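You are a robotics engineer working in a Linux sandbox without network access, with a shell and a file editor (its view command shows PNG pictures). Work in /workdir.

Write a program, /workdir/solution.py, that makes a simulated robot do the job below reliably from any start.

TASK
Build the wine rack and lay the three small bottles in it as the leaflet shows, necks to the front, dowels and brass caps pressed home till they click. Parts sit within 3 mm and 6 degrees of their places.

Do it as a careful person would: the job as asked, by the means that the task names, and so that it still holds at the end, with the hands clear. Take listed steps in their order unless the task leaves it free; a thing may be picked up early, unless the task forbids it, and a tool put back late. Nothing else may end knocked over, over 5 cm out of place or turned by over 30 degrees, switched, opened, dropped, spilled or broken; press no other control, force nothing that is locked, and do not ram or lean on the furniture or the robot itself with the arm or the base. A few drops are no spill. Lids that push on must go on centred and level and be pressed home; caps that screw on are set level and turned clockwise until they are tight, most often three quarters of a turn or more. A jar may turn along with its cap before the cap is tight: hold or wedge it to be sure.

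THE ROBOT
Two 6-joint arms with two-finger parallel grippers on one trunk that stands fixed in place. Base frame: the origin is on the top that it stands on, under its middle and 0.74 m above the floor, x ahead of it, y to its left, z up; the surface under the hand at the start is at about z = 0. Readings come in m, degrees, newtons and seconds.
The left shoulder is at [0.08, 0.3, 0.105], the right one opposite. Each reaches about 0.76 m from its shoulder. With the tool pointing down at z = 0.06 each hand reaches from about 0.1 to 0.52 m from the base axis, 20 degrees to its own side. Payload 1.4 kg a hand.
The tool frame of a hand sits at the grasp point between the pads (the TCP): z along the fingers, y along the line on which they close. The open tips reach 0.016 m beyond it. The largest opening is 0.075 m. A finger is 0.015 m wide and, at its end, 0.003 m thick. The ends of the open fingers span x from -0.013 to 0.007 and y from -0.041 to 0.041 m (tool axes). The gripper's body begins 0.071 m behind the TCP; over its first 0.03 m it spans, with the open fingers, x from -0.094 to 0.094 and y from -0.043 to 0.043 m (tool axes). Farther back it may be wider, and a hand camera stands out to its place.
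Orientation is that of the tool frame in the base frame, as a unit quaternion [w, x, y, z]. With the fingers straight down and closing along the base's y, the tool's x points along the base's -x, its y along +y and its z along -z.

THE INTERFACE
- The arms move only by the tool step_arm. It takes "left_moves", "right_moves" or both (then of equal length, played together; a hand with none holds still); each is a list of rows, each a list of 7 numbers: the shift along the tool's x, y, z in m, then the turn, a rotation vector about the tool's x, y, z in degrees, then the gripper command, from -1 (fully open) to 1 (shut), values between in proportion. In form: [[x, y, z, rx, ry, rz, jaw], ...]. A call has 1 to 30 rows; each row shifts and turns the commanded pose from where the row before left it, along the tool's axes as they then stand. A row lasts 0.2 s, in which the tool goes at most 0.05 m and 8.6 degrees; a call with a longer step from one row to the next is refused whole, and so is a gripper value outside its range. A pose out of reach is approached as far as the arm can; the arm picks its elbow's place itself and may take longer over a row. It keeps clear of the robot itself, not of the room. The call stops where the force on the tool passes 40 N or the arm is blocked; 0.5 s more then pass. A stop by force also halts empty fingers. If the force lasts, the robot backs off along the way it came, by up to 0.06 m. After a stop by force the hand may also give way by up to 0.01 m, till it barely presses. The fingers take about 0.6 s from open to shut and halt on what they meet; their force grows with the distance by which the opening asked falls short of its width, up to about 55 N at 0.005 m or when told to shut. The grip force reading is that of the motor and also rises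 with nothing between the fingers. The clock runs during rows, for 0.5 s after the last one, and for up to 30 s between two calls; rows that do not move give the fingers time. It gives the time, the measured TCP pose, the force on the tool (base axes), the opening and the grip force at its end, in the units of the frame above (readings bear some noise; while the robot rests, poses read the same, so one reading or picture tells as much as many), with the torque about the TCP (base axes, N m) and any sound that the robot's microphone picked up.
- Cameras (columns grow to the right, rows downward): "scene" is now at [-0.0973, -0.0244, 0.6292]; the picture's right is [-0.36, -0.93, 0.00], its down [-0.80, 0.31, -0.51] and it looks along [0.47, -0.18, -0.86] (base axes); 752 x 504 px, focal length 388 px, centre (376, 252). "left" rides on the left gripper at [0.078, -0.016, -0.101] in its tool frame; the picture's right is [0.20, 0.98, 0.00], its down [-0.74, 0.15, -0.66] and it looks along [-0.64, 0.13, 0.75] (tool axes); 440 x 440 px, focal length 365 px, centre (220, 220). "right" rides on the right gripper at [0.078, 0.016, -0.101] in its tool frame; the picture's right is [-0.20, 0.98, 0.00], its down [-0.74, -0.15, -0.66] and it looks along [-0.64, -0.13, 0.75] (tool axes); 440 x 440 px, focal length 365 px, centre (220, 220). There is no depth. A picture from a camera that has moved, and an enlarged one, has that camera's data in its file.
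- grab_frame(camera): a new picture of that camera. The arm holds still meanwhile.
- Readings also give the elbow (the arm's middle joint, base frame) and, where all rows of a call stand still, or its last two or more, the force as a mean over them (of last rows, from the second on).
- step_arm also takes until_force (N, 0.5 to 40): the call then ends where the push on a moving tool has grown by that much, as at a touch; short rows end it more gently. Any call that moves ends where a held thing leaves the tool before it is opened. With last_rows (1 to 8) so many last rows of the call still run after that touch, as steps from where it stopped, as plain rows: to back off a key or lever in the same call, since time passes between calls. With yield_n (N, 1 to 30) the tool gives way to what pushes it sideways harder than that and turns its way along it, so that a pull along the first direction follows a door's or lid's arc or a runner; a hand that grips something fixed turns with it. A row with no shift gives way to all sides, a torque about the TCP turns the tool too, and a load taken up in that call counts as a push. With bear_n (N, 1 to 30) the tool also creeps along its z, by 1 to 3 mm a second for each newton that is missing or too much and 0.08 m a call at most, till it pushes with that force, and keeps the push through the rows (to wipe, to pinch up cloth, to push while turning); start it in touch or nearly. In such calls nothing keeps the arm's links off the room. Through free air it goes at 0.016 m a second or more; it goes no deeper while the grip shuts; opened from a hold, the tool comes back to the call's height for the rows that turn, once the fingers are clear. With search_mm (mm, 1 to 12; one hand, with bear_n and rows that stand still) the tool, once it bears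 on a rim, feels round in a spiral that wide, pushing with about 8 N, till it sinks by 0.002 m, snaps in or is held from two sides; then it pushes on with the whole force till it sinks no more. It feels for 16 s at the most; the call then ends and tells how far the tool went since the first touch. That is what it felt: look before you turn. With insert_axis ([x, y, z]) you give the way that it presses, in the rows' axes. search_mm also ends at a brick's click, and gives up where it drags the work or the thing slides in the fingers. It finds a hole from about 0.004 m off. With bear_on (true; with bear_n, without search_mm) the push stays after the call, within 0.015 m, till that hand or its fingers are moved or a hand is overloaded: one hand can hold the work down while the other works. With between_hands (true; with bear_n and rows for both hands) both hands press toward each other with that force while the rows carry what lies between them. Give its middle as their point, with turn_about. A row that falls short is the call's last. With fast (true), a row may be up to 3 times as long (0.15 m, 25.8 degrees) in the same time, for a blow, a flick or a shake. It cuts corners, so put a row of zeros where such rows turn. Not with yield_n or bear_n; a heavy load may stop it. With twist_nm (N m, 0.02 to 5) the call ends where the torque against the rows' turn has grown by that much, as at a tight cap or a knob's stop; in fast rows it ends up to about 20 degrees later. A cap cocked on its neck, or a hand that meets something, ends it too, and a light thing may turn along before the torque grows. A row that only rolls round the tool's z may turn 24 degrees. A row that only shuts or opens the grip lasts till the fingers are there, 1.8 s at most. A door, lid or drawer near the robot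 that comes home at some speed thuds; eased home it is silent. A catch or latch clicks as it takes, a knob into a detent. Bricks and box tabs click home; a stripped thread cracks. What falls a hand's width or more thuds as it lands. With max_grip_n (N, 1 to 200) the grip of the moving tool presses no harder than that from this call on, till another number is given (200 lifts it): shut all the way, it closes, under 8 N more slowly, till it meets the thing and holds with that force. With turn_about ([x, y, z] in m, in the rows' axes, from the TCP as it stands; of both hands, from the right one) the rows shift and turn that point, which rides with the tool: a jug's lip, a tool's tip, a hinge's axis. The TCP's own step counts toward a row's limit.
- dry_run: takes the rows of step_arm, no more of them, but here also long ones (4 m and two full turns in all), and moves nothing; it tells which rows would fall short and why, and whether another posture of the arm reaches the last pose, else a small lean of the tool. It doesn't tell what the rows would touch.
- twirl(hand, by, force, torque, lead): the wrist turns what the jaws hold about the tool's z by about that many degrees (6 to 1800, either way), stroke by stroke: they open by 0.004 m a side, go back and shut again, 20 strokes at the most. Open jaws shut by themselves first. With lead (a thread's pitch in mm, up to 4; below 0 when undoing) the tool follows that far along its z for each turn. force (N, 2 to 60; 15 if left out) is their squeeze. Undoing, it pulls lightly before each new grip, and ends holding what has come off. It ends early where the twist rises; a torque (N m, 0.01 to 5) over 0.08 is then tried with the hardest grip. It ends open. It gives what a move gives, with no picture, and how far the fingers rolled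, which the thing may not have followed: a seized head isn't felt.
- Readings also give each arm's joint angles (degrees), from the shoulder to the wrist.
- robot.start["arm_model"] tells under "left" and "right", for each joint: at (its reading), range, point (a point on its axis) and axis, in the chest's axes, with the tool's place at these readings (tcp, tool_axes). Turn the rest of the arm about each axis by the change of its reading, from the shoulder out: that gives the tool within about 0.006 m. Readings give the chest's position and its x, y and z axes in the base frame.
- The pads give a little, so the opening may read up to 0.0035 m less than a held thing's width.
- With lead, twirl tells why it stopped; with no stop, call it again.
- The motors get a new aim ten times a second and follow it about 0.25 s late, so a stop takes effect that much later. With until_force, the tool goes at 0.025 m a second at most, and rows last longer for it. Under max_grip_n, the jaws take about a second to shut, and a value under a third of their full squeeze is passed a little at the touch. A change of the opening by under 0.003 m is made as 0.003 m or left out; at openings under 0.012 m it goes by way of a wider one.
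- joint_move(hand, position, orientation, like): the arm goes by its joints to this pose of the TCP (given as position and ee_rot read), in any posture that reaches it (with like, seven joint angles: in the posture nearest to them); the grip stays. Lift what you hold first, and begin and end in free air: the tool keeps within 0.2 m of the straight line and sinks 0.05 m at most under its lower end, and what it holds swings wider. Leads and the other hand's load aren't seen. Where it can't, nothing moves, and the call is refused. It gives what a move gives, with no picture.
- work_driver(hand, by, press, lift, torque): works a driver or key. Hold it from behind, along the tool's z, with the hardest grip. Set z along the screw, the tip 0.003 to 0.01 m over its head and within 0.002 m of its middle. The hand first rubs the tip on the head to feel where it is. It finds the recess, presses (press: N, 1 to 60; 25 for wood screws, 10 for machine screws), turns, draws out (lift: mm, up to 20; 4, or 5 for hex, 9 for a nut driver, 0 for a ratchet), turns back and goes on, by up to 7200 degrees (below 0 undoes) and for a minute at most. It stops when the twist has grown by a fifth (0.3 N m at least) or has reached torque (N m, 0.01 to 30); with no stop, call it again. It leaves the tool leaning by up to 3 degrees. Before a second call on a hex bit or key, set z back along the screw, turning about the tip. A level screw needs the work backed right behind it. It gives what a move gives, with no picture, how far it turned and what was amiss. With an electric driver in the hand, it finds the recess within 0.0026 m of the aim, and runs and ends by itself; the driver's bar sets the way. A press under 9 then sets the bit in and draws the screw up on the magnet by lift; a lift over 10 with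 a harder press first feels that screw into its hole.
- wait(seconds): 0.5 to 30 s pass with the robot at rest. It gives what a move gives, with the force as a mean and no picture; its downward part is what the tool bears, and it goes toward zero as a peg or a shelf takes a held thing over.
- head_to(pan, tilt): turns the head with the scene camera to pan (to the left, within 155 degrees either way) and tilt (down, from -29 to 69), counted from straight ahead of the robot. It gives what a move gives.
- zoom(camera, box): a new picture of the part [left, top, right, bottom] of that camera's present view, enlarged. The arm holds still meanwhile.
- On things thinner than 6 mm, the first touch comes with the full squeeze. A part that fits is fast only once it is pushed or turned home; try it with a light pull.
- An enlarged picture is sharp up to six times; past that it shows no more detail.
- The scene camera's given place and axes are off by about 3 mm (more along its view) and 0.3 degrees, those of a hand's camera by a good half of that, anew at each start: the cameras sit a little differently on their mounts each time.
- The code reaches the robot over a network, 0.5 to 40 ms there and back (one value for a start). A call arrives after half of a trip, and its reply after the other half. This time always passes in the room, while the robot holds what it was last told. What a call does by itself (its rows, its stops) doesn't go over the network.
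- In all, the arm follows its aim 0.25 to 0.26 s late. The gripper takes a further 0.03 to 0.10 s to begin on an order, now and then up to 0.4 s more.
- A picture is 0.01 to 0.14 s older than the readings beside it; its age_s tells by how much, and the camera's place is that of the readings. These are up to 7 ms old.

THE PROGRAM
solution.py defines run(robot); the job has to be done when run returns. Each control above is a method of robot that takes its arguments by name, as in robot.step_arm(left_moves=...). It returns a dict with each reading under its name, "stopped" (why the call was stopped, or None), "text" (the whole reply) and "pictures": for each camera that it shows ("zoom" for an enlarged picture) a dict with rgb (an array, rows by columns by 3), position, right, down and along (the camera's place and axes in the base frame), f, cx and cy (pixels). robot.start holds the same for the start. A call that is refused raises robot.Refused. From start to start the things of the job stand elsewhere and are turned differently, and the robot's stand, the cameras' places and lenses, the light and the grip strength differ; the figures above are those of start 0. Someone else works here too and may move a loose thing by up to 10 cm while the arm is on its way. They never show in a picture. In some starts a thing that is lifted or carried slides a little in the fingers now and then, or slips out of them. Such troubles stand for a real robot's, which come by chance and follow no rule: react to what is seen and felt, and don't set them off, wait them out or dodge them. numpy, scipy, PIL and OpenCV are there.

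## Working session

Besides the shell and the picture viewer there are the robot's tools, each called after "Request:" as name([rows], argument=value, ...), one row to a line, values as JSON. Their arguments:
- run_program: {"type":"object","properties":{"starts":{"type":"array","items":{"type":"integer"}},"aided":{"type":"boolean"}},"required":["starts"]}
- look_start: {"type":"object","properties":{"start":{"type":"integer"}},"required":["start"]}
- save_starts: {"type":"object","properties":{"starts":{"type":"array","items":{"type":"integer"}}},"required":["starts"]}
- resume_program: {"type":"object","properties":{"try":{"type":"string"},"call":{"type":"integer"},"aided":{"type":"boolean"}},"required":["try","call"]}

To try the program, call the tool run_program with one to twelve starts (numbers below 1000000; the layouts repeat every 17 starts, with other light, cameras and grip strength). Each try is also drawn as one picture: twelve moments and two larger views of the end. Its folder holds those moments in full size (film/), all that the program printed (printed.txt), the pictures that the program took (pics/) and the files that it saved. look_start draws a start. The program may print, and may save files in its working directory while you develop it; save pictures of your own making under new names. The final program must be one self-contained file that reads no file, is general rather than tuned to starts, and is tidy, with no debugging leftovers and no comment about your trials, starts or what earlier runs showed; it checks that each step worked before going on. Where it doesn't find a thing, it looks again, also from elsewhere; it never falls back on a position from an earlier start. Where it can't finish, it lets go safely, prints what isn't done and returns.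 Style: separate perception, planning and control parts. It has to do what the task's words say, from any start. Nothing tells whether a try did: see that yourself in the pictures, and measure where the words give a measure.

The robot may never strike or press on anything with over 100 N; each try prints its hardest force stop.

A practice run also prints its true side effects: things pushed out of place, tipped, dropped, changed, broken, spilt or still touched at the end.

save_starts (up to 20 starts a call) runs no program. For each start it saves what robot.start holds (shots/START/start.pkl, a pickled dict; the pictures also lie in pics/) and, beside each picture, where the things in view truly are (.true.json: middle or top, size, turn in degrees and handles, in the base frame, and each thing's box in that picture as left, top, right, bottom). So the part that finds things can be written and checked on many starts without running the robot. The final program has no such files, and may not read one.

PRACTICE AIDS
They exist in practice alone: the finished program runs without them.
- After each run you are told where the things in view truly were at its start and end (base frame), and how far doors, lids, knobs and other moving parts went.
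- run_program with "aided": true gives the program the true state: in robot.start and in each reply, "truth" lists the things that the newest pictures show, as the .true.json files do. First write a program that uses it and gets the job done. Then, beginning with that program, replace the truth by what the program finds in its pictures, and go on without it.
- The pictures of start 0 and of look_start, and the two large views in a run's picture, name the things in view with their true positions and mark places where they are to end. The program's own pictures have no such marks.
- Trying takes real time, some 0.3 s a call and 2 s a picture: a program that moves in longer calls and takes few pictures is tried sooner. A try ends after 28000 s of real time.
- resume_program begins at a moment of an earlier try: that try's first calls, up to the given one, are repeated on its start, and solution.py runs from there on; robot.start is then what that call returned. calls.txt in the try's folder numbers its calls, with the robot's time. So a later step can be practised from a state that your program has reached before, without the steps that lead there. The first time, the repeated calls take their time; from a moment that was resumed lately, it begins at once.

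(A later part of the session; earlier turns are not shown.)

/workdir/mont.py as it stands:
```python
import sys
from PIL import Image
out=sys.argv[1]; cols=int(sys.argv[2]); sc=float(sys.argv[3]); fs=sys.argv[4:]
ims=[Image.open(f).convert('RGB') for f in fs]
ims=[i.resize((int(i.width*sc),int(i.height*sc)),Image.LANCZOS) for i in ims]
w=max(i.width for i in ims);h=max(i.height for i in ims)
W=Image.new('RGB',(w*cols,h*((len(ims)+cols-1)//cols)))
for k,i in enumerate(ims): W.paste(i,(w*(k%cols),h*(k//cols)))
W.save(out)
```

```bash
cd /workdir; cat src/60_plan.py
```

```text
# ======================================================================================
# Planning: free room, grasps, routes by way of resting places, and ways through the air
# ======================================================================================

def sheet(low, high, step=12):
    """Points all over the faces of a box given in mm."""
    X = np.array(list(product(*(np.linspace(a, b, int((b - a) / step) + 2) for a, b in zip(low, high)))))
    return X[((X == low) | (X == high)).any(1)] * MM


FINGER_SKIN = np.concatenate([FINGERS[1].skin, FINGERS[-1].skin])
FINGER_SIDES = np.repeat([EY, -EY], len(FINGER_SKIN) // 2, 0)
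FINGER_TIPS = FINGER_SKIN[:, 2] > -30 * MM
BALL = unit(sheet((-1, -1, -1), (1, 1, 1), 1.5))
HAND_SKIN = {hand: np.concatenate([sheet((-97, -42, -85), (7, 42, -54)), sheet((-72, -28, -150), (-16, 28, -85), 20),
                                   np.array([83, -16 * s, -108]) * MM + 15 * MM * BALL,
                                   line_samples((0, -0.016 * s, -0.105), (0.07, -0.016 * s, -0.105), 10 * MM)[0],
                                   np.array([-44, 0, -166]) * MM + 42 * MM * BALL]) for hand, s in SIDE.items()}


class Relief:
    """The heights of all things over a millimetre grid, widened by several margins."""
    CORNER, SIZE, MARGINS = np.array([-0.35, -0.95]), (1200, 1600), (1, 3, 6, 12)

    def __init__(self, bench, without=()):
        pieces = []
        for part in bench.known():
            if part not in without and part.state != "held":
                pieces += self.pieces(part.shape, part.pose)
        for s in SIDE.values():
            pieces += self.pieces(Shape(cylinders=[(0.04, 0, 0.14)]), shift(0.06, 0.3 * s))
        pieces += self.pieces(Shape(cylinders=[(0.05, 0, 0.9)]), np.eye(4))
        heights = np.pad(np.zeros(np.array(self.SIZE) - 200, np.int16), 100, constant_values=900)
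        for X in sorted(pieces, key=lambda X: X[:, 2].max()):
            outline = cv2.convexHull(self.cells(X)[:, ::-1].astype(np.int32))
            cv2.fillConvexPoly(heights, outline, int(round(X[:, 2].max() / MM)))
        self.maps = [cv2.dilate(heights, cv2.getStructuringElement(cv2.MORPH_ELLIPSE, (2 * r + 1,) * 2)) for r in self.MARGINS]
        self.lowest = cv2.erode(heights, np.ones((13, 13), np.uint8))

    @staticmethod
    def pieces(shape, T):
        for low, high in shape.boxes:
            cuts = np.linspace(low[2], high[2], int((high[2] - low[2]) / (20 * MM) * (T[2, 2] < 0.99)) + 2)
            for a, b in zip(cuts, cuts[1:]):
                yield apply(T, list(product((low[0], high[0]), (low[1], high[1]), (a, b))))
        for radius, *ends in shape.cylinders:
            yield apply(T, np.concatenate([circle_samples((0, 0, z), radius, 4 * MM)[0] for z in ends]))

    def cells(self, X):
        return np.clip((X[..., :2] - self.CORNER) / MM + 0.5, 0, np.array(self.SIZE) - 1).astype(int)

    def over(self, X, margin):
        """How far the lowest of these points is above things that are widened by the margin (mm)."""
        return (X[:, 2] - self.maps[self.MARGINS.index(margin)][tuple(self.cells(X).T)] * MM).min()

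    def flat(self, X):
        """The height of the level top that carries all these points with room to spare, or None."""
        cells = tuple(self.cells(X).T)
        return self.lowest[cells].min() * MM if self.maps[-1][cells].max() <= self.lowest[cells].min() + 1 else None


class Grasp:
    """A tool pose in a part's frame, the width it holds, and how poor it is for carrying and for fitting."""

    def __init__(self, tool, width, cost, risk=0.0):
        self.tool, self.width, self.cost, self.risk = tool, width * MM, cost, risk


def finger_reach(lean, way):
    """How far the fingers' ends reach from the TCP in a direction of the frame that they lean in."""
    return (apply(tool_turn(0, lean * DEG), FINGER_SKIN[FINGER_TIPS]) @ way).max()


def side_grasp(height, radius, lean, cost, risk):
    """Takes a round part from its side, with the fingers ending short of what it lies on."""
    way = np.sign(lean) * EX
    depth = min(radius - 0.8, 9) * MM - finger_reach(lean, way)
    return Grasp(shift(*(depth * way + height * MM * EZ)) @ tool_turn(0, lean * DEG), 2 * radius, cost, risk)


@cache
def grasps(kind):
    if kind in RAILS:
        places = {"top back rail": [(-34, 0), (34, 0)], "top neck rail": [(-24, 0), (24, 0)]}.get(kind, [(0, 0)])
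        return [Grasp(shift(x * MM, 0, 2.5 * MM + finger_reach(lean, -EZ)) @ tool_turn(0, lean * DEG), 24, cost + ((lean - 15) / 25) ** 2)
                for x, cost in places + [(-72, 1.5), (72, 2)] for lean in (-15, 0, 10, 20, 30, 40)]
    if kind in BOTTLES:
        return [side_grasp(72, 26, side * 90 + lean, ((lean - 12) / 25) ** 2, 0) for side in (1, -1) for lean in (-15, 0, 12, 24, 36, 48)]
    radius, holds = {"dowel": (5.9, [(38, 5.9), (24, 5.9), (10, 5.9)]), "post": (12, [(40, 12), (68, 6), (25, 12)]), "cap": (10.3, [(8, 10.3)])}[kind]
    found = []
    for lean in (-30, -15, 0, 15, 25, 35, 45):
        height = {"dowel": 37 * MM, "post": 45 * MM, "cap": 2.5 * MM + finger_reach(lean, -EZ)}[kind]
        found.append(Grasp(shift(z=height) @ tool_turn(0, lean * DEG), 2 * radius, 0.3 * (lean / 30) ** 2, ((lean - 15) / 20) ** 2))
    for rank, (height, radius) in enumerate(holds):
        found += [side_grasp(height, radius, lean, 0.5 + 0.3 * rank, 12) for lean in (-105, -90, -70, -52, -46, -40, 58, 64, 75, 90, 110)]
    if kind == "dowel":
        by_ends = turn(EY, np.pi / 2) @ shift(-24 * MM, 0, 10.6 * MM)
        found += [Grasp(by_ends @ shift(y=side * aside * MM) @ tool_turn(side * np.pi / 2, 0), 48, 0.8 + aside / 6, np.inf)
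                  for side in (1, -1) for aside in (0, 3.5)]
    return found


def variants(kind, T):
    """The poses that look the same as T."""
    if not isinstance(SHAPES[kind], Turned):
        return [T, T @ turn(EZ, np.pi)]
    poses = []
    for S in [T] + [T @ shift(z=SHAPES[kind].length) @ turn(EX, np.pi)] * (kind == "dowel"):
        if abs(S[2, 2]) < 0.85:
            poses += [S @ turn(EZ, bearing(S[2]) + a + b) for a in (0, np.pi) for b in np.array([0, -12, 12]) * DEG]
        elif S[2, 2] > 0:
            poses += [S @ turn(EZ, a - bearing(S[:, 0])) for a in np.arange(0, 360, 15) * DEG]
    return poses


def cramped_spot(point):
    """Whether a point is too near the robot for fine work."""
    return point[0] < 0.14 or min(norm(point[:2] - (0.06, 0.3 * s)) for s in SIDE.values()) < 0.16


def drag_course(start, target):
    """The plinth's poses on its way to a target: it is shifted first and then turned."""
    moved = shift(*target[:3, 3] - start[:3, 3]) @ start
    return [blend(start, moved, k) for k in (0, 0.5)] + [blend(moved, target, k) for k in np.linspace(0, 1, 9)]


class Hold:
    """One way to have a part at a pose in a hand: the tool's pose there, and the room left beside each finger."""

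    def __init__(self, hand, grasp, pose, slack, cost):
        self.hand, self.grasp, self.pose, self.slack, self.cost = hand, grasp, pose, slack, cost
        self.tool, self.opening = pose @ grasp.tool, min(grasp.width + 2 * slack, FULL_GAP)


class Planner:
    """Plans for one part on the bench as it is known now."""
    HOVER = 45 * MM

    def __init__(self, bench, part=None, without=()):
        self.bench, self.part, self.relief = bench, part, Relief(bench, [part, *without])

    def angles(self, hand, T, room=3 * DEG):
        angles = self.bench.linkages[hand].solve(T, 0)
        return angles if joint_room(angles) > room else None

    def own_room(self, hand, angles, T):
        """How far the hand keeps from its own upper arm and from the other arm."""
        X, (_, shoulder, elbow) = apply(T, HAND_SKIN[hand][::2]), forward(hand, angles)[1][:3]
        share = np.clip((X - shoulder) @ (elbow - shoulder) / norm(elbow - shoulder) ** 2, 0, 1)
        room = min(norm(X - shoulder - share[:, None] * (elbow - shoulder)).min() - 0.052, (154 * DEG - angles[2]) * 0.25)
        return min([room] + [shape.distance(apply(S, X)).min() - 0.045 for shape, S in self.others[hand] if norm(apply(S, T[:3, 3])) < 0.5])

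    @cached_property
    def others(self):
        return {hand: [(shape, inv(T)) for shape, T in self.bench.linkages[other].body(PARKED[other])[2:]] for hand, other in zip(SIDE, reversed(SIDE))}

    def hold(self, hand, grasp, poses):
        """The best hold with this grasp among the poses, or None."""
        ranked, best = [], None
        for P in poses:
            T = P @ grasp.tool
            low = self.angles(hand, T) if T[2, 2] < -0.35 and abs(T[2, 1]) < 0.3 else None
            high = None if low is None else self.angles(hand, shift(z=self.HOVER) @ T, 1.5 * DEG)
            if high is not None:
                cramp = max(14 * DEG - min(joint_room(low), joint_room(high) + 3 * DEG), 0) / (9 * DEG)
                stretch = max(50 * DEG - high[2], 0) / (20 * DEG)
                span = (norm(T[:2, 3] - (0.06, 0.3 * SIDE[hand])) - 0.29) / 0.22
                ranked.append((cramp ** 2 + stretch ** 2 + span ** 2 + 0.3 * (hand == "left") + 0.2 * low[5] ** 2 + 0.6 * (low[4] - np.pi / 2) ** 2 + 20 * T[2, 1] ** 2, P, low))
        for cost, P, angles in sorted(ranked, key=lambda entry: entry[0]):
            if best and best.cost <= cost:
                break
            T = P @ grasp.tool
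            body = apply(T, HAND_SKIN[hand])
            if self.relief.over(body, 6) < 3 * MM:
                continue
            cost += float(self.relief.over(body, 12) < 8 * MM) + 1.5 * (body[:, 0].min() < 0.085)
            for slack, margin, extra in ((9, 6, 0), (7, 3, 0.4), (4.5, 3, 1), (4, 1, 2.5), (2.5, 1, 5)):
                fingers = apply(T, FINGER_SKIN + FINGER_SIDES * (grasp.width / 2 + slack * MM))
                if self.relief.over(fingers[FINGER_TIPS], margin) > -1.5 * MM and self.relief.over(fingers[~FINGER_TIPS], 3) > 2 * MM:
                    if (not best or cost + extra < best.cost) and self.own_room(hand, angles, T) > 8 * MM:
                        best = Hold(hand, grasp, P, slack * MM, cost + extra)
                    break
        return best

    def holds(self, T, keys=None):
        """The best hold of the part at T for each hand and grasp that has one."""
        poses = variants(self.part.kind, T)
        found = {key: self.hold(*key, poses) for key in (product(SIDE, grasps(self.part.kind)) if keys is None else keys)}
        return {key: hold for key, hold in found.items() if hold}

    def resting_places(self, near, upright, count, keep_out=()):
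        """Poses in which the part can rest on a free level top, spread out round a point."""
        shape, found = self.part.shape, []
        if not isinstance(shape, Turned):
            turns = [turn(EZ, yaw) for yaw in np.arange(0, 180, 30) * DEG]
        else:
            lying = shift(-shape.length / 2, 0, shape.radius) @ turn(EY, np.pi / 2)
            turns = [np.eye(4)] if upright else [turn(EZ, yaw) @ lying for yaw in np.arange(0, 180 if self.part.kind == "dowel" else 360, 45) * DEG]
        spots = np.array(list(product(np.arange(0.15, 0.47, 0.015), np.arange(-0.52, 0.34, 0.015))))
        spots = spots[np.argsort(norm(spots - near[:2]))]
        for centre, radius in keep_out:
            spots = spots[norm(spots - centre[:2]) > radius + shape.reach * (not upright)]
        while len(spots) and count:
            heights = [self.relief.flat(apply(shift(*spots[0]) @ S, shape.skin[::3])) for S in turns]
            poses = [shift(*spots[0], z) @ S for S, z in zip(turns, heights) if z is not None and z < 17 * MM]
            spots = spots[norm(spots - spots[0]) > (0.055 if poses else 0)]
            found, count = found + poses, count - bool(poses)
        return found

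    def route(self, goals, fitting, avoid=()):
        """The first move of the best way to one of the goal poses: the holds at its start and end, and whether it is the last."""
        def moves(starts, ends, risky):
            return [(starts[key].cost + hold.cost + key[1].cost + (key[1].risk if risky else 0), starts[key], hold)
                    for key, hold in ends.items() if key in starts]

        def least(entries):
            return min(entries, key=lambda entry: entry[0], default=(np.inf, None, None, False))

        first = self.holds(self.part.pose)
        for key, hold in first.items():
            hold.cost += sum(2 * (tried == key) + 0.8 * (tried[0] == key[0]) for tried in avoid)
        lasts = [self.holds(T) for T in goals]
        best = least([(*move, True) for ends in lasts for move in moves(first, ends, fitting)])
        between, step = (self.part.middle + goals[0][:3, 3]) / 2, 4.5
        stages = []
        for upright in (True, False) if isinstance(self.part.shape, Turned) else (False,):
            if best[0] < (step + 1.5) * (1 if upright or not stages else 2) or upright and self.part.kind in BOTTLES:
                continue
            fresh = [self.holds(T) for T in self.resting_places(between, upright, 12 if upright else 6)]
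            for holds in fresh:
                rest = least([move for ends in lasts for move in moves(holds, ends, fitting)])[0]
                rest = min([rest] + [least(moves(holds, onward, False))[0] + step + left for onward, left in stages])
                best = least([best] + [(cost + step + rest, start, end, False) for cost, start, end in moves(first, holds, False)])
                stages += [(holds, rest)] * upright
        return best

    def handle(self, course):
        """The hold on a fitted part by which the plinth can be dragged farthest along a course."""
        def cost(hold):
            reached = [self.angles(hold.hand, T @ inv(course[0]) @ hold.tool, 8 * DEG) is not None for T in course]
            return hold.cost + 8 * abs(hold.tool[2, 0]) + 30 * abs(hold.grasp.tool[0, 3]) + 3 * np.sum(~np.cumprod(reached, dtype=bool))

        kind = self.part.kind
        holds = [self.hold(hand, grasp, [T]) for hand, grasp, T in product(SIDE, grasps(kind), variants(kind, self.part.pose)) if grasp.risk < 2]
        return min(filter(None, holds), key=cost, default=None)

    def purchase(self):
        """The best hold for pressing on the part where it is."""
        return min(self.holds(self.part.pose).values(), key=lambda hold: hold.cost + hold.grasp.cost + hold.grasp.risk, default=None)

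    def free(self, hand, path, gap, load, margin, height):
        """Whether the hand and its load keep that high above all things along a path of angles."""
        skin = np.concatenate([FINGER_SKIN[::2] + FINGER_SIDES[::2] * gap / 2, HAND_SKIN[hand], load])
        for a, b in zip(path, path[1:]):
            for angles in np.linspace(a, b, int(np.abs(b - a).max() / (2.5 * DEG)) + 2)[1:]:
                T = self.bench.linkages[hand].at(angles)
                if self.relief.over(apply(T, skin), margin) < height or self.own_room(hand, angles, T) < 4 * MM:
                    return False
        return True

    def clear_of_all(self, hand, T):
        """T, raised as far as the empty hand needs."""
        skin = np.concatenate([FINGER_SKIN + FINGER_SIDES * FULL_GAP / 2, HAND_SKIN[hand]])
        return above(T, max(30 * MM - self.relief.over(apply(T, skin), 12), 0))

    def climb(self, hand, angles, gap, load):
        """Angles of poses ever higher above this one; the tool leans outward where it has to."""
        T, steps, lean = self.bench.linkages[hand].at(angles), [angles], 0
        across = np.cross(T[:3, 3] - (0.06, 0.3 * SIDE[hand], T[2, 3]), EZ)
        while len(steps) < 9 and lean < 50 * DEG:
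            higher = self.angles(hand, pose(rot(unit(across), lean) @ T[:3, :3], T[:3, 3] + 0.025 * len(steps) * EZ))
            if higher is None or higher[2] < 25 * DEG:
                lean += 6 * DEG
            elif lean and not self.free(hand, [steps[-1], higher], gap, load, 3, 2 * MM):
                break
            else:
                steps.append(higher)
        return steps

    def way(self, hand, start, goal, gap, load=np.zeros((0, 3))):
        """Legs of angles from start to goal: up, across and down; None if there is no free way."""
        ups, downs = (self.climb(hand, angles, gap, load) for angles in (start, goal))
        for margin, height in ((12, 14 * MM), (6, 6 * MM)):
            for i, j in sorted(product(range(len(ups)), range(len(downs))), key=lambda pair: sum(pair) + 0.1 * np.ptp(pair)):
                for via in ([], [0.5 * (ups[i] + downs[j]) + np.array([0, -10, -8, 8, 0, 0]) * DEG]):
                    across = [ups[i], *via, downs[j]]
                    if min(map(joint_room, across[1:-1]), default=1) > 0 and self.free(hand, [ups[i], *across], gap, load, margin, height):
                        return [leg for leg in (ups[1:i + 1], across[1:], downs[:j][::-1]) if leg]
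        return None
```

```bash
cd /workdir; for r in 019_start112 019_start107; do echo "=== $r"; grep -E 'advance|grip|put_down|fit|survey|clear|drag|\*\*|refute' runs/$r/dev.txt | sed -E 's/ +/ /g' | cut -c1-200 | head -36; done; ls runs/019_start112/*.pkl; cat dev/replay.py dev/t5.py
```

```text
=== 019_start112
1 1s survey
14 36s survey: lost [] plinth [-2.6 -6.9 0. ] post3 [-0.4 -6. -1. ] post1 [-0.7 -5.3 -1. ] post2 [-1. -6.1 -1. ] post0 [-1.1 -6.9 -1. ] low_back [-1.1 -6.6 0. ] low_neck [-1. -6.9 0. ] top_back [-1. -
31 60s == advance 0 cpu 23 plinth [-2.4 -6.7 0.1] post3 [-0.3 -6. -0.9] post1 [-0.7 -5.2 -1. ] post2 [-0.9 -6.2 -0.9] post0 [-1.2 -6.9 -0.9] low_back [-0.9 -6.5 -0. ] low_neck [-0.7 -6.8 -0.1] top_bac
31 60s grip dowel0[211 88 35] hold(right lean 14 x 0 z 37 slack 9 cost 0.3 head 60)
42 80s fit right place(dowel -95 60)
61 101s fit: dowel0 at [-95.3 60. 3.8] ax [-0. 0.5] plinth err [-2.4 -6.5 0.1]
61 101s == advance 1 cpu 25 plinth [-2.4 -6.5 0.1] post3 [-0.2 -6. -1. ] post1 [-0.6 -5.3 -1. ] post2 [-1. -6.1 -0.9] post0 [-1.1 -6.7 -0.9] low_back [-0.7 -6.5 -0. ] low_neck [-0.6 -6.9 -0.1] top_bac
61 101s drag place(dowel -95 60) hold(right lean 0 x 0 z 37 slack 9 cost 0.1 head 60) 
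61 101s grip dowel0[300 -44 28] hold(right lean 0 x 0 z 37 slack 9 cost 0.1 head 60)
77 117s == advance 1 cpu 27 plinth [-2. -6.9 0. ] post3 [ 0. -6.2 -1. ] post1 [-0.4 -5.5 -1. ] post2 [-0.8 -6.3 -0.9] post0 [-1. -6.8 -0.9] low_back [-0.7 -6.6 -0. ] low_neck [-0.4 -6.9 -0.1] top_back
77 117s grip dowel1[212 150 35] hold(right lean 14 x 0 z 37 slack 9 cost 0.9 head 75)
85 129s fit right place(dowel -95 -60)
101 147s fit: dowel1 at [-95.3 -60. 3.4] ax [0. 0.4] err [-1.5 -6.7 -0.5] plinth err [-2.1 -6.8 0.1]
101 147s == advance 2 cpu 29 plinth [-2.1 -6.8 0.1] post3 [ 0. -6.3 -1. ] post1 [-0.4 -5.5 -1. ] post2 [-0.8 -6.3 -0.8] post0 [-1.1 -6.8 -0.9] low_back [-0.6 -6.6 -0. ] low_neck [-0.5 -6.9 -0.1] top_b
101 147s survey
113 162s survey: lost [] plinth [-2.1 -6.9 0.1] post3 [-0. -6.2 -1. ] post1 [-0.4 -5.6 -1. ] post2 [-0.8 -6.3 -0.8] post0 [-1. -6.9 -0.9] low_back [-0.6 -6.6 -0. ] low_neck [-0.5 -6.9 -0.1] top_back [
113 162s grip dowel2[212 212 35] hold(right lean 35 x 0 z 37 slack 9 cost 1.2 head 60)
122 175s fit right place(dowel 95 60)
135 192s fit: dowel2 at [95.3 59.6 3.9] ax [-0.5 0.9] err [-2.7 -7. 0.2] plinth err [-2.1 -7. 0.1]
135 192s == advance 3 cpu 31 plinth [-2.1 -7. 0.1] post3 [ 0. -6.2 -1. ] post1 [-0.3 -5.6 -1. ] post2 [-0.8 -6.3 -0.8] post0 [-1. -6.9 -0.9] low_back [-0.6 -6.6 -0. ] low_neck [-0.5 -6.9 -0.1] top_bac
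137 199s survey
149 212s survey: lost [] plinth [-2.1 -7. 0.2] post3 [ 0. -6.1 -1. ] post1 [-0.3 -5.6 -1. ] post2 [-0.8 -6.3 -0.8] post0 [-1. -7. -0.9] low_back [-0.6 -6.6 -0. ] low_neck [-0.5 -6.9 -0.1] top_back [-0
149 212s == advance 3 cpu 35 plinth [-2.1 -7. 0.2] post3 [ 0. -6.1 -1. ] post1 [-0.3 -5.6 -1. ] post2 [-0.8 -6.3 -0.8] post0 [-1. -7. -0.9] low_back [-0.6 -6.6 -0. ] low_neck [-0.5 -6.9 -0.1] top_back
149 212s survey
158 224s survey: lost [] plinth [-2.1 -7. 0.2] post3 [ 0. -6.1 -1. ] post1 [-0.3 -5.6 -1. ] post2 [-0.8 -6.3 -0.8] post0 [-1. -7. -0.9] low_back [-0.6 -6.6 -0. ] low_neck [-0.5 -7. -0.1] top_back [-0.
158 224s == advance 3 cpu 40 plinth [-2.1 -7. 0.2] post3 [ 0. -6.1 -1. ] post1 [-0.3 -5.6 -1. ] post2 [-0.8 -6.3 -0.8] post0 [-1. -7. -0.9] low_back [-0.6 -6.6 -0. ] low_neck [-0.5 -7. -0.1] top_back 
158 224s survey
168 238s survey: lost [] plinth [-2.1 -7. 0.2] post3 [ 0. -6.1 -1. ] post1 [-0.3 -5.6 -1. ] post2 [-0.8 -6.3 -0.8] post0 [-0.9 -7. -0.9] low_back [-0.6 -6.6 -0. ] low_neck [-0.5 -7. -0.1] top_back [-0
168 238s == advance 3 cpu 44 plinth [-2.1 -7. 0.2] post3 [ 0. -6.1 -1. ] post1 [-0.3 -5.6 -1. ] post2 [-0.8 -6.3 -0.8] post0 [-0.9 -7. -0.9] low_back [-0.6 -6.6 -0. ] low_neck [-0.5 -7. -0.1] top_back
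168 238s survey
177 250s survey: lost [] plinth [-2.1 -7. 0.2] post3 [ 0. -6.1 -1. ] post1 [-0.3 -5.6 -1. ] post2 [-0.8 -6.3 -0.8] post0 [-0.9 -7. -0.9] low_back [-0.6 -6.6 -0. ] low_neck [-0.5 -7. -0.1] top_back [-0
177 250s == advance 3 cpu 48 plinth [-2.1 -7. 0.2] post3 [ 0. -6.1 -1. ] post1 [-0.3 -5.6 -1. ] post2 [-0.8 -6.3 -0.8] post0 [-0.9 -7. -0.9] low_back [-0.6 -6.6 -0. ] low_neck [-0.5 -7. -0.1] top_back
177 250s survey
187 264s survey: lost [] plinth [-2.1 -7. 0.2] post3 [ 0. -6.1 -1. ] post1 [-0.3 -5.6 -1. ] post2 [-0.8 -6.3 -0.8] post0 [-0.9 -7. -0.9] low_back [-0.6 -6.6 -0. ] low_neck [-0.5 -7. -0.1] top_back [-0
187 264s == advance 3 cpu 52 plinth [-2.1 -7. 0.2] post3 [ 0. -6.1 -1. ] post1 [-0.3 -5.6 -1. ] post2 [-0.8 -6.3 -0.8] post0 [-0.9 -7. -0.9] low_back [-0.6 -6.6 -0. ] low_neck [-0.5 -7. -0.1] top_back
187 264s survey
=== 019_start107
1 1s survey
15 38s survey: lost [] post3 [ 4.3 -1.6 -1. ] post2 [ 4.6 -1.2 -1. ] post1 [ 4.5 -1.6 -1. ] post0 [ 4.4 -2.6 -1. ] low_back [ 4.4 -1.7 0. ] low_neck [ 4.5 -1.8 0. ] top_back [ 4.6 -1.8 0. ] top_neck [
32 62s == advance 0 cpu 24 post3 [ 4. -1.5 -1. ] post2 [ 4.5 -1.1 -1. ] post1 [ 4.1 -1.7 -0.9] post0 [ 3.8 -2.5 -0.9] low_back [ 4.3 -1.6 -0. ] low_neck [ 4.2 -1.7 -0. ] top_back [ 4.2 -1.9 -0. ] top_
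32 62s grip dowel2[166 81 35] hold(right lean 14 x 0 z 37 slack 9 cost 0.2 head 74)
41 79s fit right place(dowel -95 60)
60 99s fit: dowel2 at [-95.3 60. 2.8] ax [-0.4 0.9] plinth err [ 3.1 -1.7 0. ]
60 99s == advance 1 cpu 26 post3 [ 4. -1.4 -0.9] post2 [ 4.4 -1.1 -1. ] post1 [ 4.1 -1.6 -0.9] post0 [ 3.9 -2.5 -0.9] low_back [ 4.3 -1.7 -0. ] low_neck [ 4.3 -1.8 -0. ] top_back [ 4.3 -2. -0. ] top_n
60 99s grip dowel1[166 143 35] hold(right lean 14 x 0 z 37 slack 9 cost 0.6 head 75)
68 110s fit right place(dowel -95 -60)
82 125s fit: dowel1 at [-95.7 -59.8 3.2] ax [0.1 0.3] plinth err [ 2.9 -1.8 0. ]
82 125s == advance 2 cpu 29 post3 [ 3.9 -1.3 -0.9] post2 [ 4.4 -1. -1. ] post1 [ 4.3 -1.4 -0.8] post0 [ 3.9 -2.5 -0.9] low_back [ 4.2 -1.7 -0.1] low_neck [ 4.3 -1.8 -0.1] top_back [ 4.3 -1.8 -0. ] top
82 125s grip dowel3[166 205 35] hold(right lean 35 x 0 z 37 slack 7 cost 1.7 head 120)
92 138s fit right place(dowel 95 60)
108 159s fit: dowel3 at [94.8 60.6 3.3] ax [-0.3 0.7] err [ 4.3 -1.6 -0.5] plinth err [ 2.9 -1.9 0.1]
108 159s == advance 3 cpu 30 post3 [ 4. -1.6 -1. ] post2 [ 4.6 -0.9 -1. ] post1 [ 4.2 -1.5 -0.8] post0 [ 3.6 -2.4 -0.9] low_back [ 4.2 -1.7 -0.1] low_neck [ 4.2 -1.8 -0.1] top_back [ 4.3 -1.9 -0. ] to
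110 166s survey
122 179s survey: lost [] post3 [ 4. -1.5 -0.9] post2 [ 4.7 -1. -1. ] post1 [ 4.2 -1.3 -0.9] post0 [ 3.7 -2.4 -0.8] low_back [ 4.2 -1.6 -0.1] low_neck [ 4.3 -1.7 -0.1] top_back [ 4.3 -1.8 -0. ] top_nec
122 179s == advance 3 cpu 35 post3 [ 4. -1.5 -0.9] post2 [ 4.7 -1. -1. ] post1 [ 4.2 -1.3 -0.9] post0 [ 3.7 -2.4 -0.8] low_back [ 4.2 -1.6 -0.1] low_neck [ 4.3 -1.7 -0.1] top_back [ 4.3 -1.8 -0. ] top
122 179s survey
132 192s survey: lost [] post3 [ 4. -1.5 -1. ] post2 [ 4.7 -1. -1. ] post1 [ 4.2 -1.3 -0.9] post0 [ 3.7 -2.4 -0.8] low_back [ 4.3 -1.5 -0.1] low_neck [ 4.3 -1.7 -0.1] top_back [ 4.3 -1.8 -0. ] top_nec
132 192s == advance 3 cpu 39 post3 [ 4. -1.5 -1. ] post2 [ 4.7 -1. -1. ] post1 [ 4.2 -1.3 -0.9] post0 [ 3.7 -2.4 -0.8] low_back [ 4.3 -1.5 -0.1] low_neck [ 4.3 -1.7 -0.1] top_back [ 4.3 -1.8 -0. ] top
132 192s survey
142 206s survey: lost [] post3 [ 4.1 -1.5 -1. ] post2 [ 4.7 -1. -1. ] post1 [ 4.2 -1.3 -0.9] post0 [ 3.7 -2.4 -0.8] low_back [ 4.3 -1.5 -0.1] low_neck [ 4.3 -1.6 -0.1] top_back [ 4.3 -1.8 -0. ] top_ne
142 206s == advance 3 cpu 44 post3 [ 4.1 -1.5 -1. ] post2 [ 4.7 -1. -1. ] post1 [ 4.2 -1.3 -0.9] post0 [ 3.7 -2.4 -0.8] low_back [ 4.3 -1.5 -0.1] low_neck [ 4.3 -1.6 -0.1] top_back [ 4.3 -1.8 -0. ] to
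142 206s survey
151 218s survey: lost [] post3 [ 4.1 -1.5 -1. ] post2 [ 4.7 -1. -1. ] post1 [ 4.3 -1.3 -0.9] post0 [ 3.8 -2.4 -0.8] low_back [ 4.3 -1.5 -0.1] low_neck [ 4.3 -1.6 -0.1] top_back [ 4.3 -1.8 -0. ] top_ne
151 218s == advance 3 cpu 48 post3 [ 4.1 -1.5 -1. ] post2 [ 4.7 -1. -1. ] post1 [ 4.3 -1.3 -0.9] post0 [ 3.8 -2.4 -0.8] low_back [ 4.3 -1.5 -0.1] low_neck [ 4.3 -1.6 -0.1] top_back [ 4.3 -1.8 -0. ] to
151 218s survey
161 231s survey: lost [] post3 [ 4.1 -1.5 -1. ] post2 [ 4.7 -1. -1. ] post1 [ 4.3 -1.2 -0.9] post0 [ 3.8 -2.4 -0.8] low_back [ 4.3 -1.5 -0.1] low_neck [ 4.3 -1.6 -0.1] top_back [ 4.3 -1.8 -0. ] top_ne
161 231s == advance 3 cpu 52 post3 [ 4.1 -1.5 -1. ] post2 [ 4.7 -1. -1. ] post1 [ 4.3 -1.2 -0.9] post0 [ 3.8 -2.4 -0.8] low_back [ 4.3 -1.5 -0.1] low_neck [ 4.3 -1.6 -0.1] top_back [ 4.3 -1.8 -0. ] to
161 231s survey
171 245s survey: lost [] post3 [ 4.1 -1.5 -1. ] post2 [ 4.7 -1. -1. ] post1 [ 4.3 -1.2 -0.9] post0 [ 3.8 -2.4 -0.8] low_back [ 4.3 -1.5 -0.1] low_neck [ 4.3 -1.6 -0.1] top_back [ 4.3 -1.8 -0. ] top_ne
171 245s == advance 3 cpu 57 post3 [ 4.1 -1.5 -1. ] post2 [ 4.7 -1. -1. ] post1 [ 4.3 -1.2 -0.9] post0 [ 3.8 -2.4 -0.8] low_back [ 4.3 -1.5 -0.1] low_neck [ 4.3 -1.6 -0.1] top_back [ 4.3 -1.8 -0. ] to
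runs/019_start112/log.pkl
runs/019_start112/start.pkl
runs/019_start112/state031.pkl
runs/019_start112/state061.pkl
runs/019_start112/state077.pkl
runs/019_start112/state101.pkl
runs/019_start112/state135.pkl
runs/019_start112/state149.pkl
runs/019_start112/state158.pkl
runs/019_start112/state168.pkl
runs/019_start112/state177.pkl
runs/019_start112/state187.pkl
runs/019_start112/state197.pkl
"""replay.py RUN [STATE_N] [UNTIL_N]: runs the present dev build on a try's logged replies (in /tmp/rp)."""
import sys, os, glob, pickle, json, types, shutil
import numpy as np, cv2
class End(BaseException): pass
def load_log(run):
    f = open(run + '/log.pkl', 'rb'); out = []
    while True:
        try: out.append(pickle.load(f))
        except Exception: return out
class Fake:
    class Refused(Exception): pass
    def __init__(self, run, first=0, until=10**9):
        self.run, self.log, self.until = run, load_log(run), until
        files = sorted(f for f in glob.glob(run + '/pics/*.png') if not os.path.basename(f).startswith('000'))
        files.sort(key=lambda f: int(os.path.basename(f).split('_')[0]))
        shots = [e[0] for e in self.log if e[3].get('pictures')]
        self.files = dict(zip(shots, files))
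        self.log = [e for e in self.log if e[0] > first]
        self.start = pickle.load(open(run + '/start.pkl', 'rb')) if os.path.exists(run + '/start.pkl') else {'t': 0}
        if first: self.start = dict(self.start, t=1)
    def __getattr__(self, name):
        if name.startswith('__'): raise AttributeError(name)
        def call(**kw):
            if not self.log or self.log[0][0] > self.until: raise End()
            n, was, okw, r = self.log.pop(0)
            if was != name: print('call', n, 'was', was, 'now', name); raise End()
            for p in r['pictures'].values(): p['rgb'] = cv2.imread(self.files[n])[..., ::-1].copy()
            return r
        return call
def module():
    src = ''.join(open(f).read() for f in sorted(glob.glob('/workdir/src/[1-9]*.py'))) + open('/workdir/dev/hooks.py').read() + '\nCFG = {}\n'
    m = types.ModuleType('sol'); sys.modules['sol'] = m; open('/tmp/sol.py', 'w').write(src); exec(compile(src, '/tmp/sol.py', 'exec'), m.__dict__); return m
def replay(run, first=0, until=10**9, m=None, **cfg):
    run = glob.glob(f'/workdir/runs/{run}')[0]; m = m or module()
    shutil.rmtree('/tmp/rp', ignore_errors=True); os.makedirs('/tmp/rp'); os.chdir('/tmp/rp')
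    m.CFG.update(cfg)
    if first: m.CFG['resume'] = f'{run}/state{first:03d}.pkl'
    try: m.run(Fake(run, first, until))
    except End: pass
    return m
if __name__ == '__main__':
    replay(sys.argv[1], *map(int, sys.argv[2:])); print(open('/tmp/rp/dev.txt').read())
from t2 import *
def desc(h):
    T=h.tool;return '%s a%d %s sl%.0f c%.1f'%(h.hand[0],np.degrees(np.arctan2(h.grasp.tool[0,2],-h.grasp.tool[2,2])),np.round(T[:3,3]*1e3).astype(int),h.slack*1e3,h.cost)
def sim(b,part,goal,fit=True,goals=None):
    for k in range(4):
        t=time.process_time();P=Planner(b,part);c,a,e,last=P.route(goals(P) if goals else [goal],fit)
        if a is None: print('   NONE',part.kind,np.round(part.middle*1e3));break
        w=P.way(a.hand,P.angles(a.hand,shift(z=.045)@a.tool,0),P.angles(a.hand,shift(z=.045)@e.tool,0),a.grasp.width,apply(inv(a.grasp.tool),part.shape.skin))
        if V or c>6 or w is None: print('   %s %.1f: %s -> %s %s %.1fs'%(part.kind,c,desc(a),desc(e),'NOWAY' if w is None else [len(l) for l in w],time.process_time()-t))
        part.attach(None,e.pose,spread(1,1))
        if last: return
    if goal is not None: part.attach(None,goal,spread(1,1))
V=0
if __name__=='__main__':
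  V=sys.argv[1]=='v'
  for s in map(int,sys.argv[1+V:]):
    b=pickle.load(open(f'bench{s}.pkl','rb'));pl=b.known('plinth')[0];print(s,np.round(pl.middle*1e3),round(bearing(pl.pose[:3,0])/DEG))
    l,r=b.known(*BOARDS);mid=(l.pose[:3,3]+r.pose[:3,3])/2;F=level(mid[0]-.04,mid[1],0,-np.pi/2)
    for p in b.known('post','dowel'):
        if norm(p.middle[:2]-pl.middle[:2])<.15 or norm(p.middle[:2]-F[:2,3])<.15: sim(b,p,None,False,lambda P:P.resting_places(p.middle,True,8,[(pl.middle,.17),(F[:3,3],.17)]))
    at=lambda x,y,z:pl.pose@shift(x*MM,y*MM,z*MM)
    for p,c in zip(sorted(b.known('dowel'),key=lambda p:(not p.upright,p.middle[1])),sorted(CORNERS,key=lambda c:-at(*c,0)[1,3])[::-1]): sim(b,p,at(*c,2))
    pl_parts=b.known('dowel');[p.attach(pl,p.pose,spread(1,1)) for p in pl_parts]
    s_=1 if at(0,60,0)[1,3]>at(0,-60,0)[1,3] else -1
    k=b.known('low back rail')[0];T=k.pose;sim(b,k,at(0,60*s_,16));k.attach(pl,at(0,60,16),spread(1,1))
    pl.attach(None,F,spread(1,1))
    sim(b,b.known('low neck rail')[0],at(0,-60,16))
    for kind,x in(('rose',-37),('chardonnay',37)): sim(b,b.known(kind)[0],at(x,95,49)@turn(EX,np.pi/2))
    for p,c in zip(sorted(b.known('post'),key=lambda p:p.middle[1]),[(95,60),(95,-60),(-95,60),(-95,-60)]): sim(b,p,at(*c,36))
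    sim(b,b.known('top back rail')[0],at(0,60,86));sim(b,b.known('top neck rail')[0],at(0,-60,86))
    for p,c in zip(b.known('cap'),CORNERS): sim(b,p,at(*c,106))
    sim(b,b.known('merlot')[0],at(0,95,119)@turn(EX,np.pi/2))
```

```bash
cd /workdir; python mont.py pics/m.png 2 1 $(ls runs/019_start112/v*.jpg | tail -1) $(ls runs/019_start107/v*.jpg | tail -1); ls runs/019_start112/ | head -5; ls runs/019_start112/film
```

```text
calls.txt
dev.txt
film
film.png
log.pkl
00_0s.png
01_12s.png
02_56s.png
03_75s.png
04_98s.png
05_116s.png
06_143s.png
07_168s.png
08_207s.png
09_232s.png
10_259s.png
11_277s.png
```

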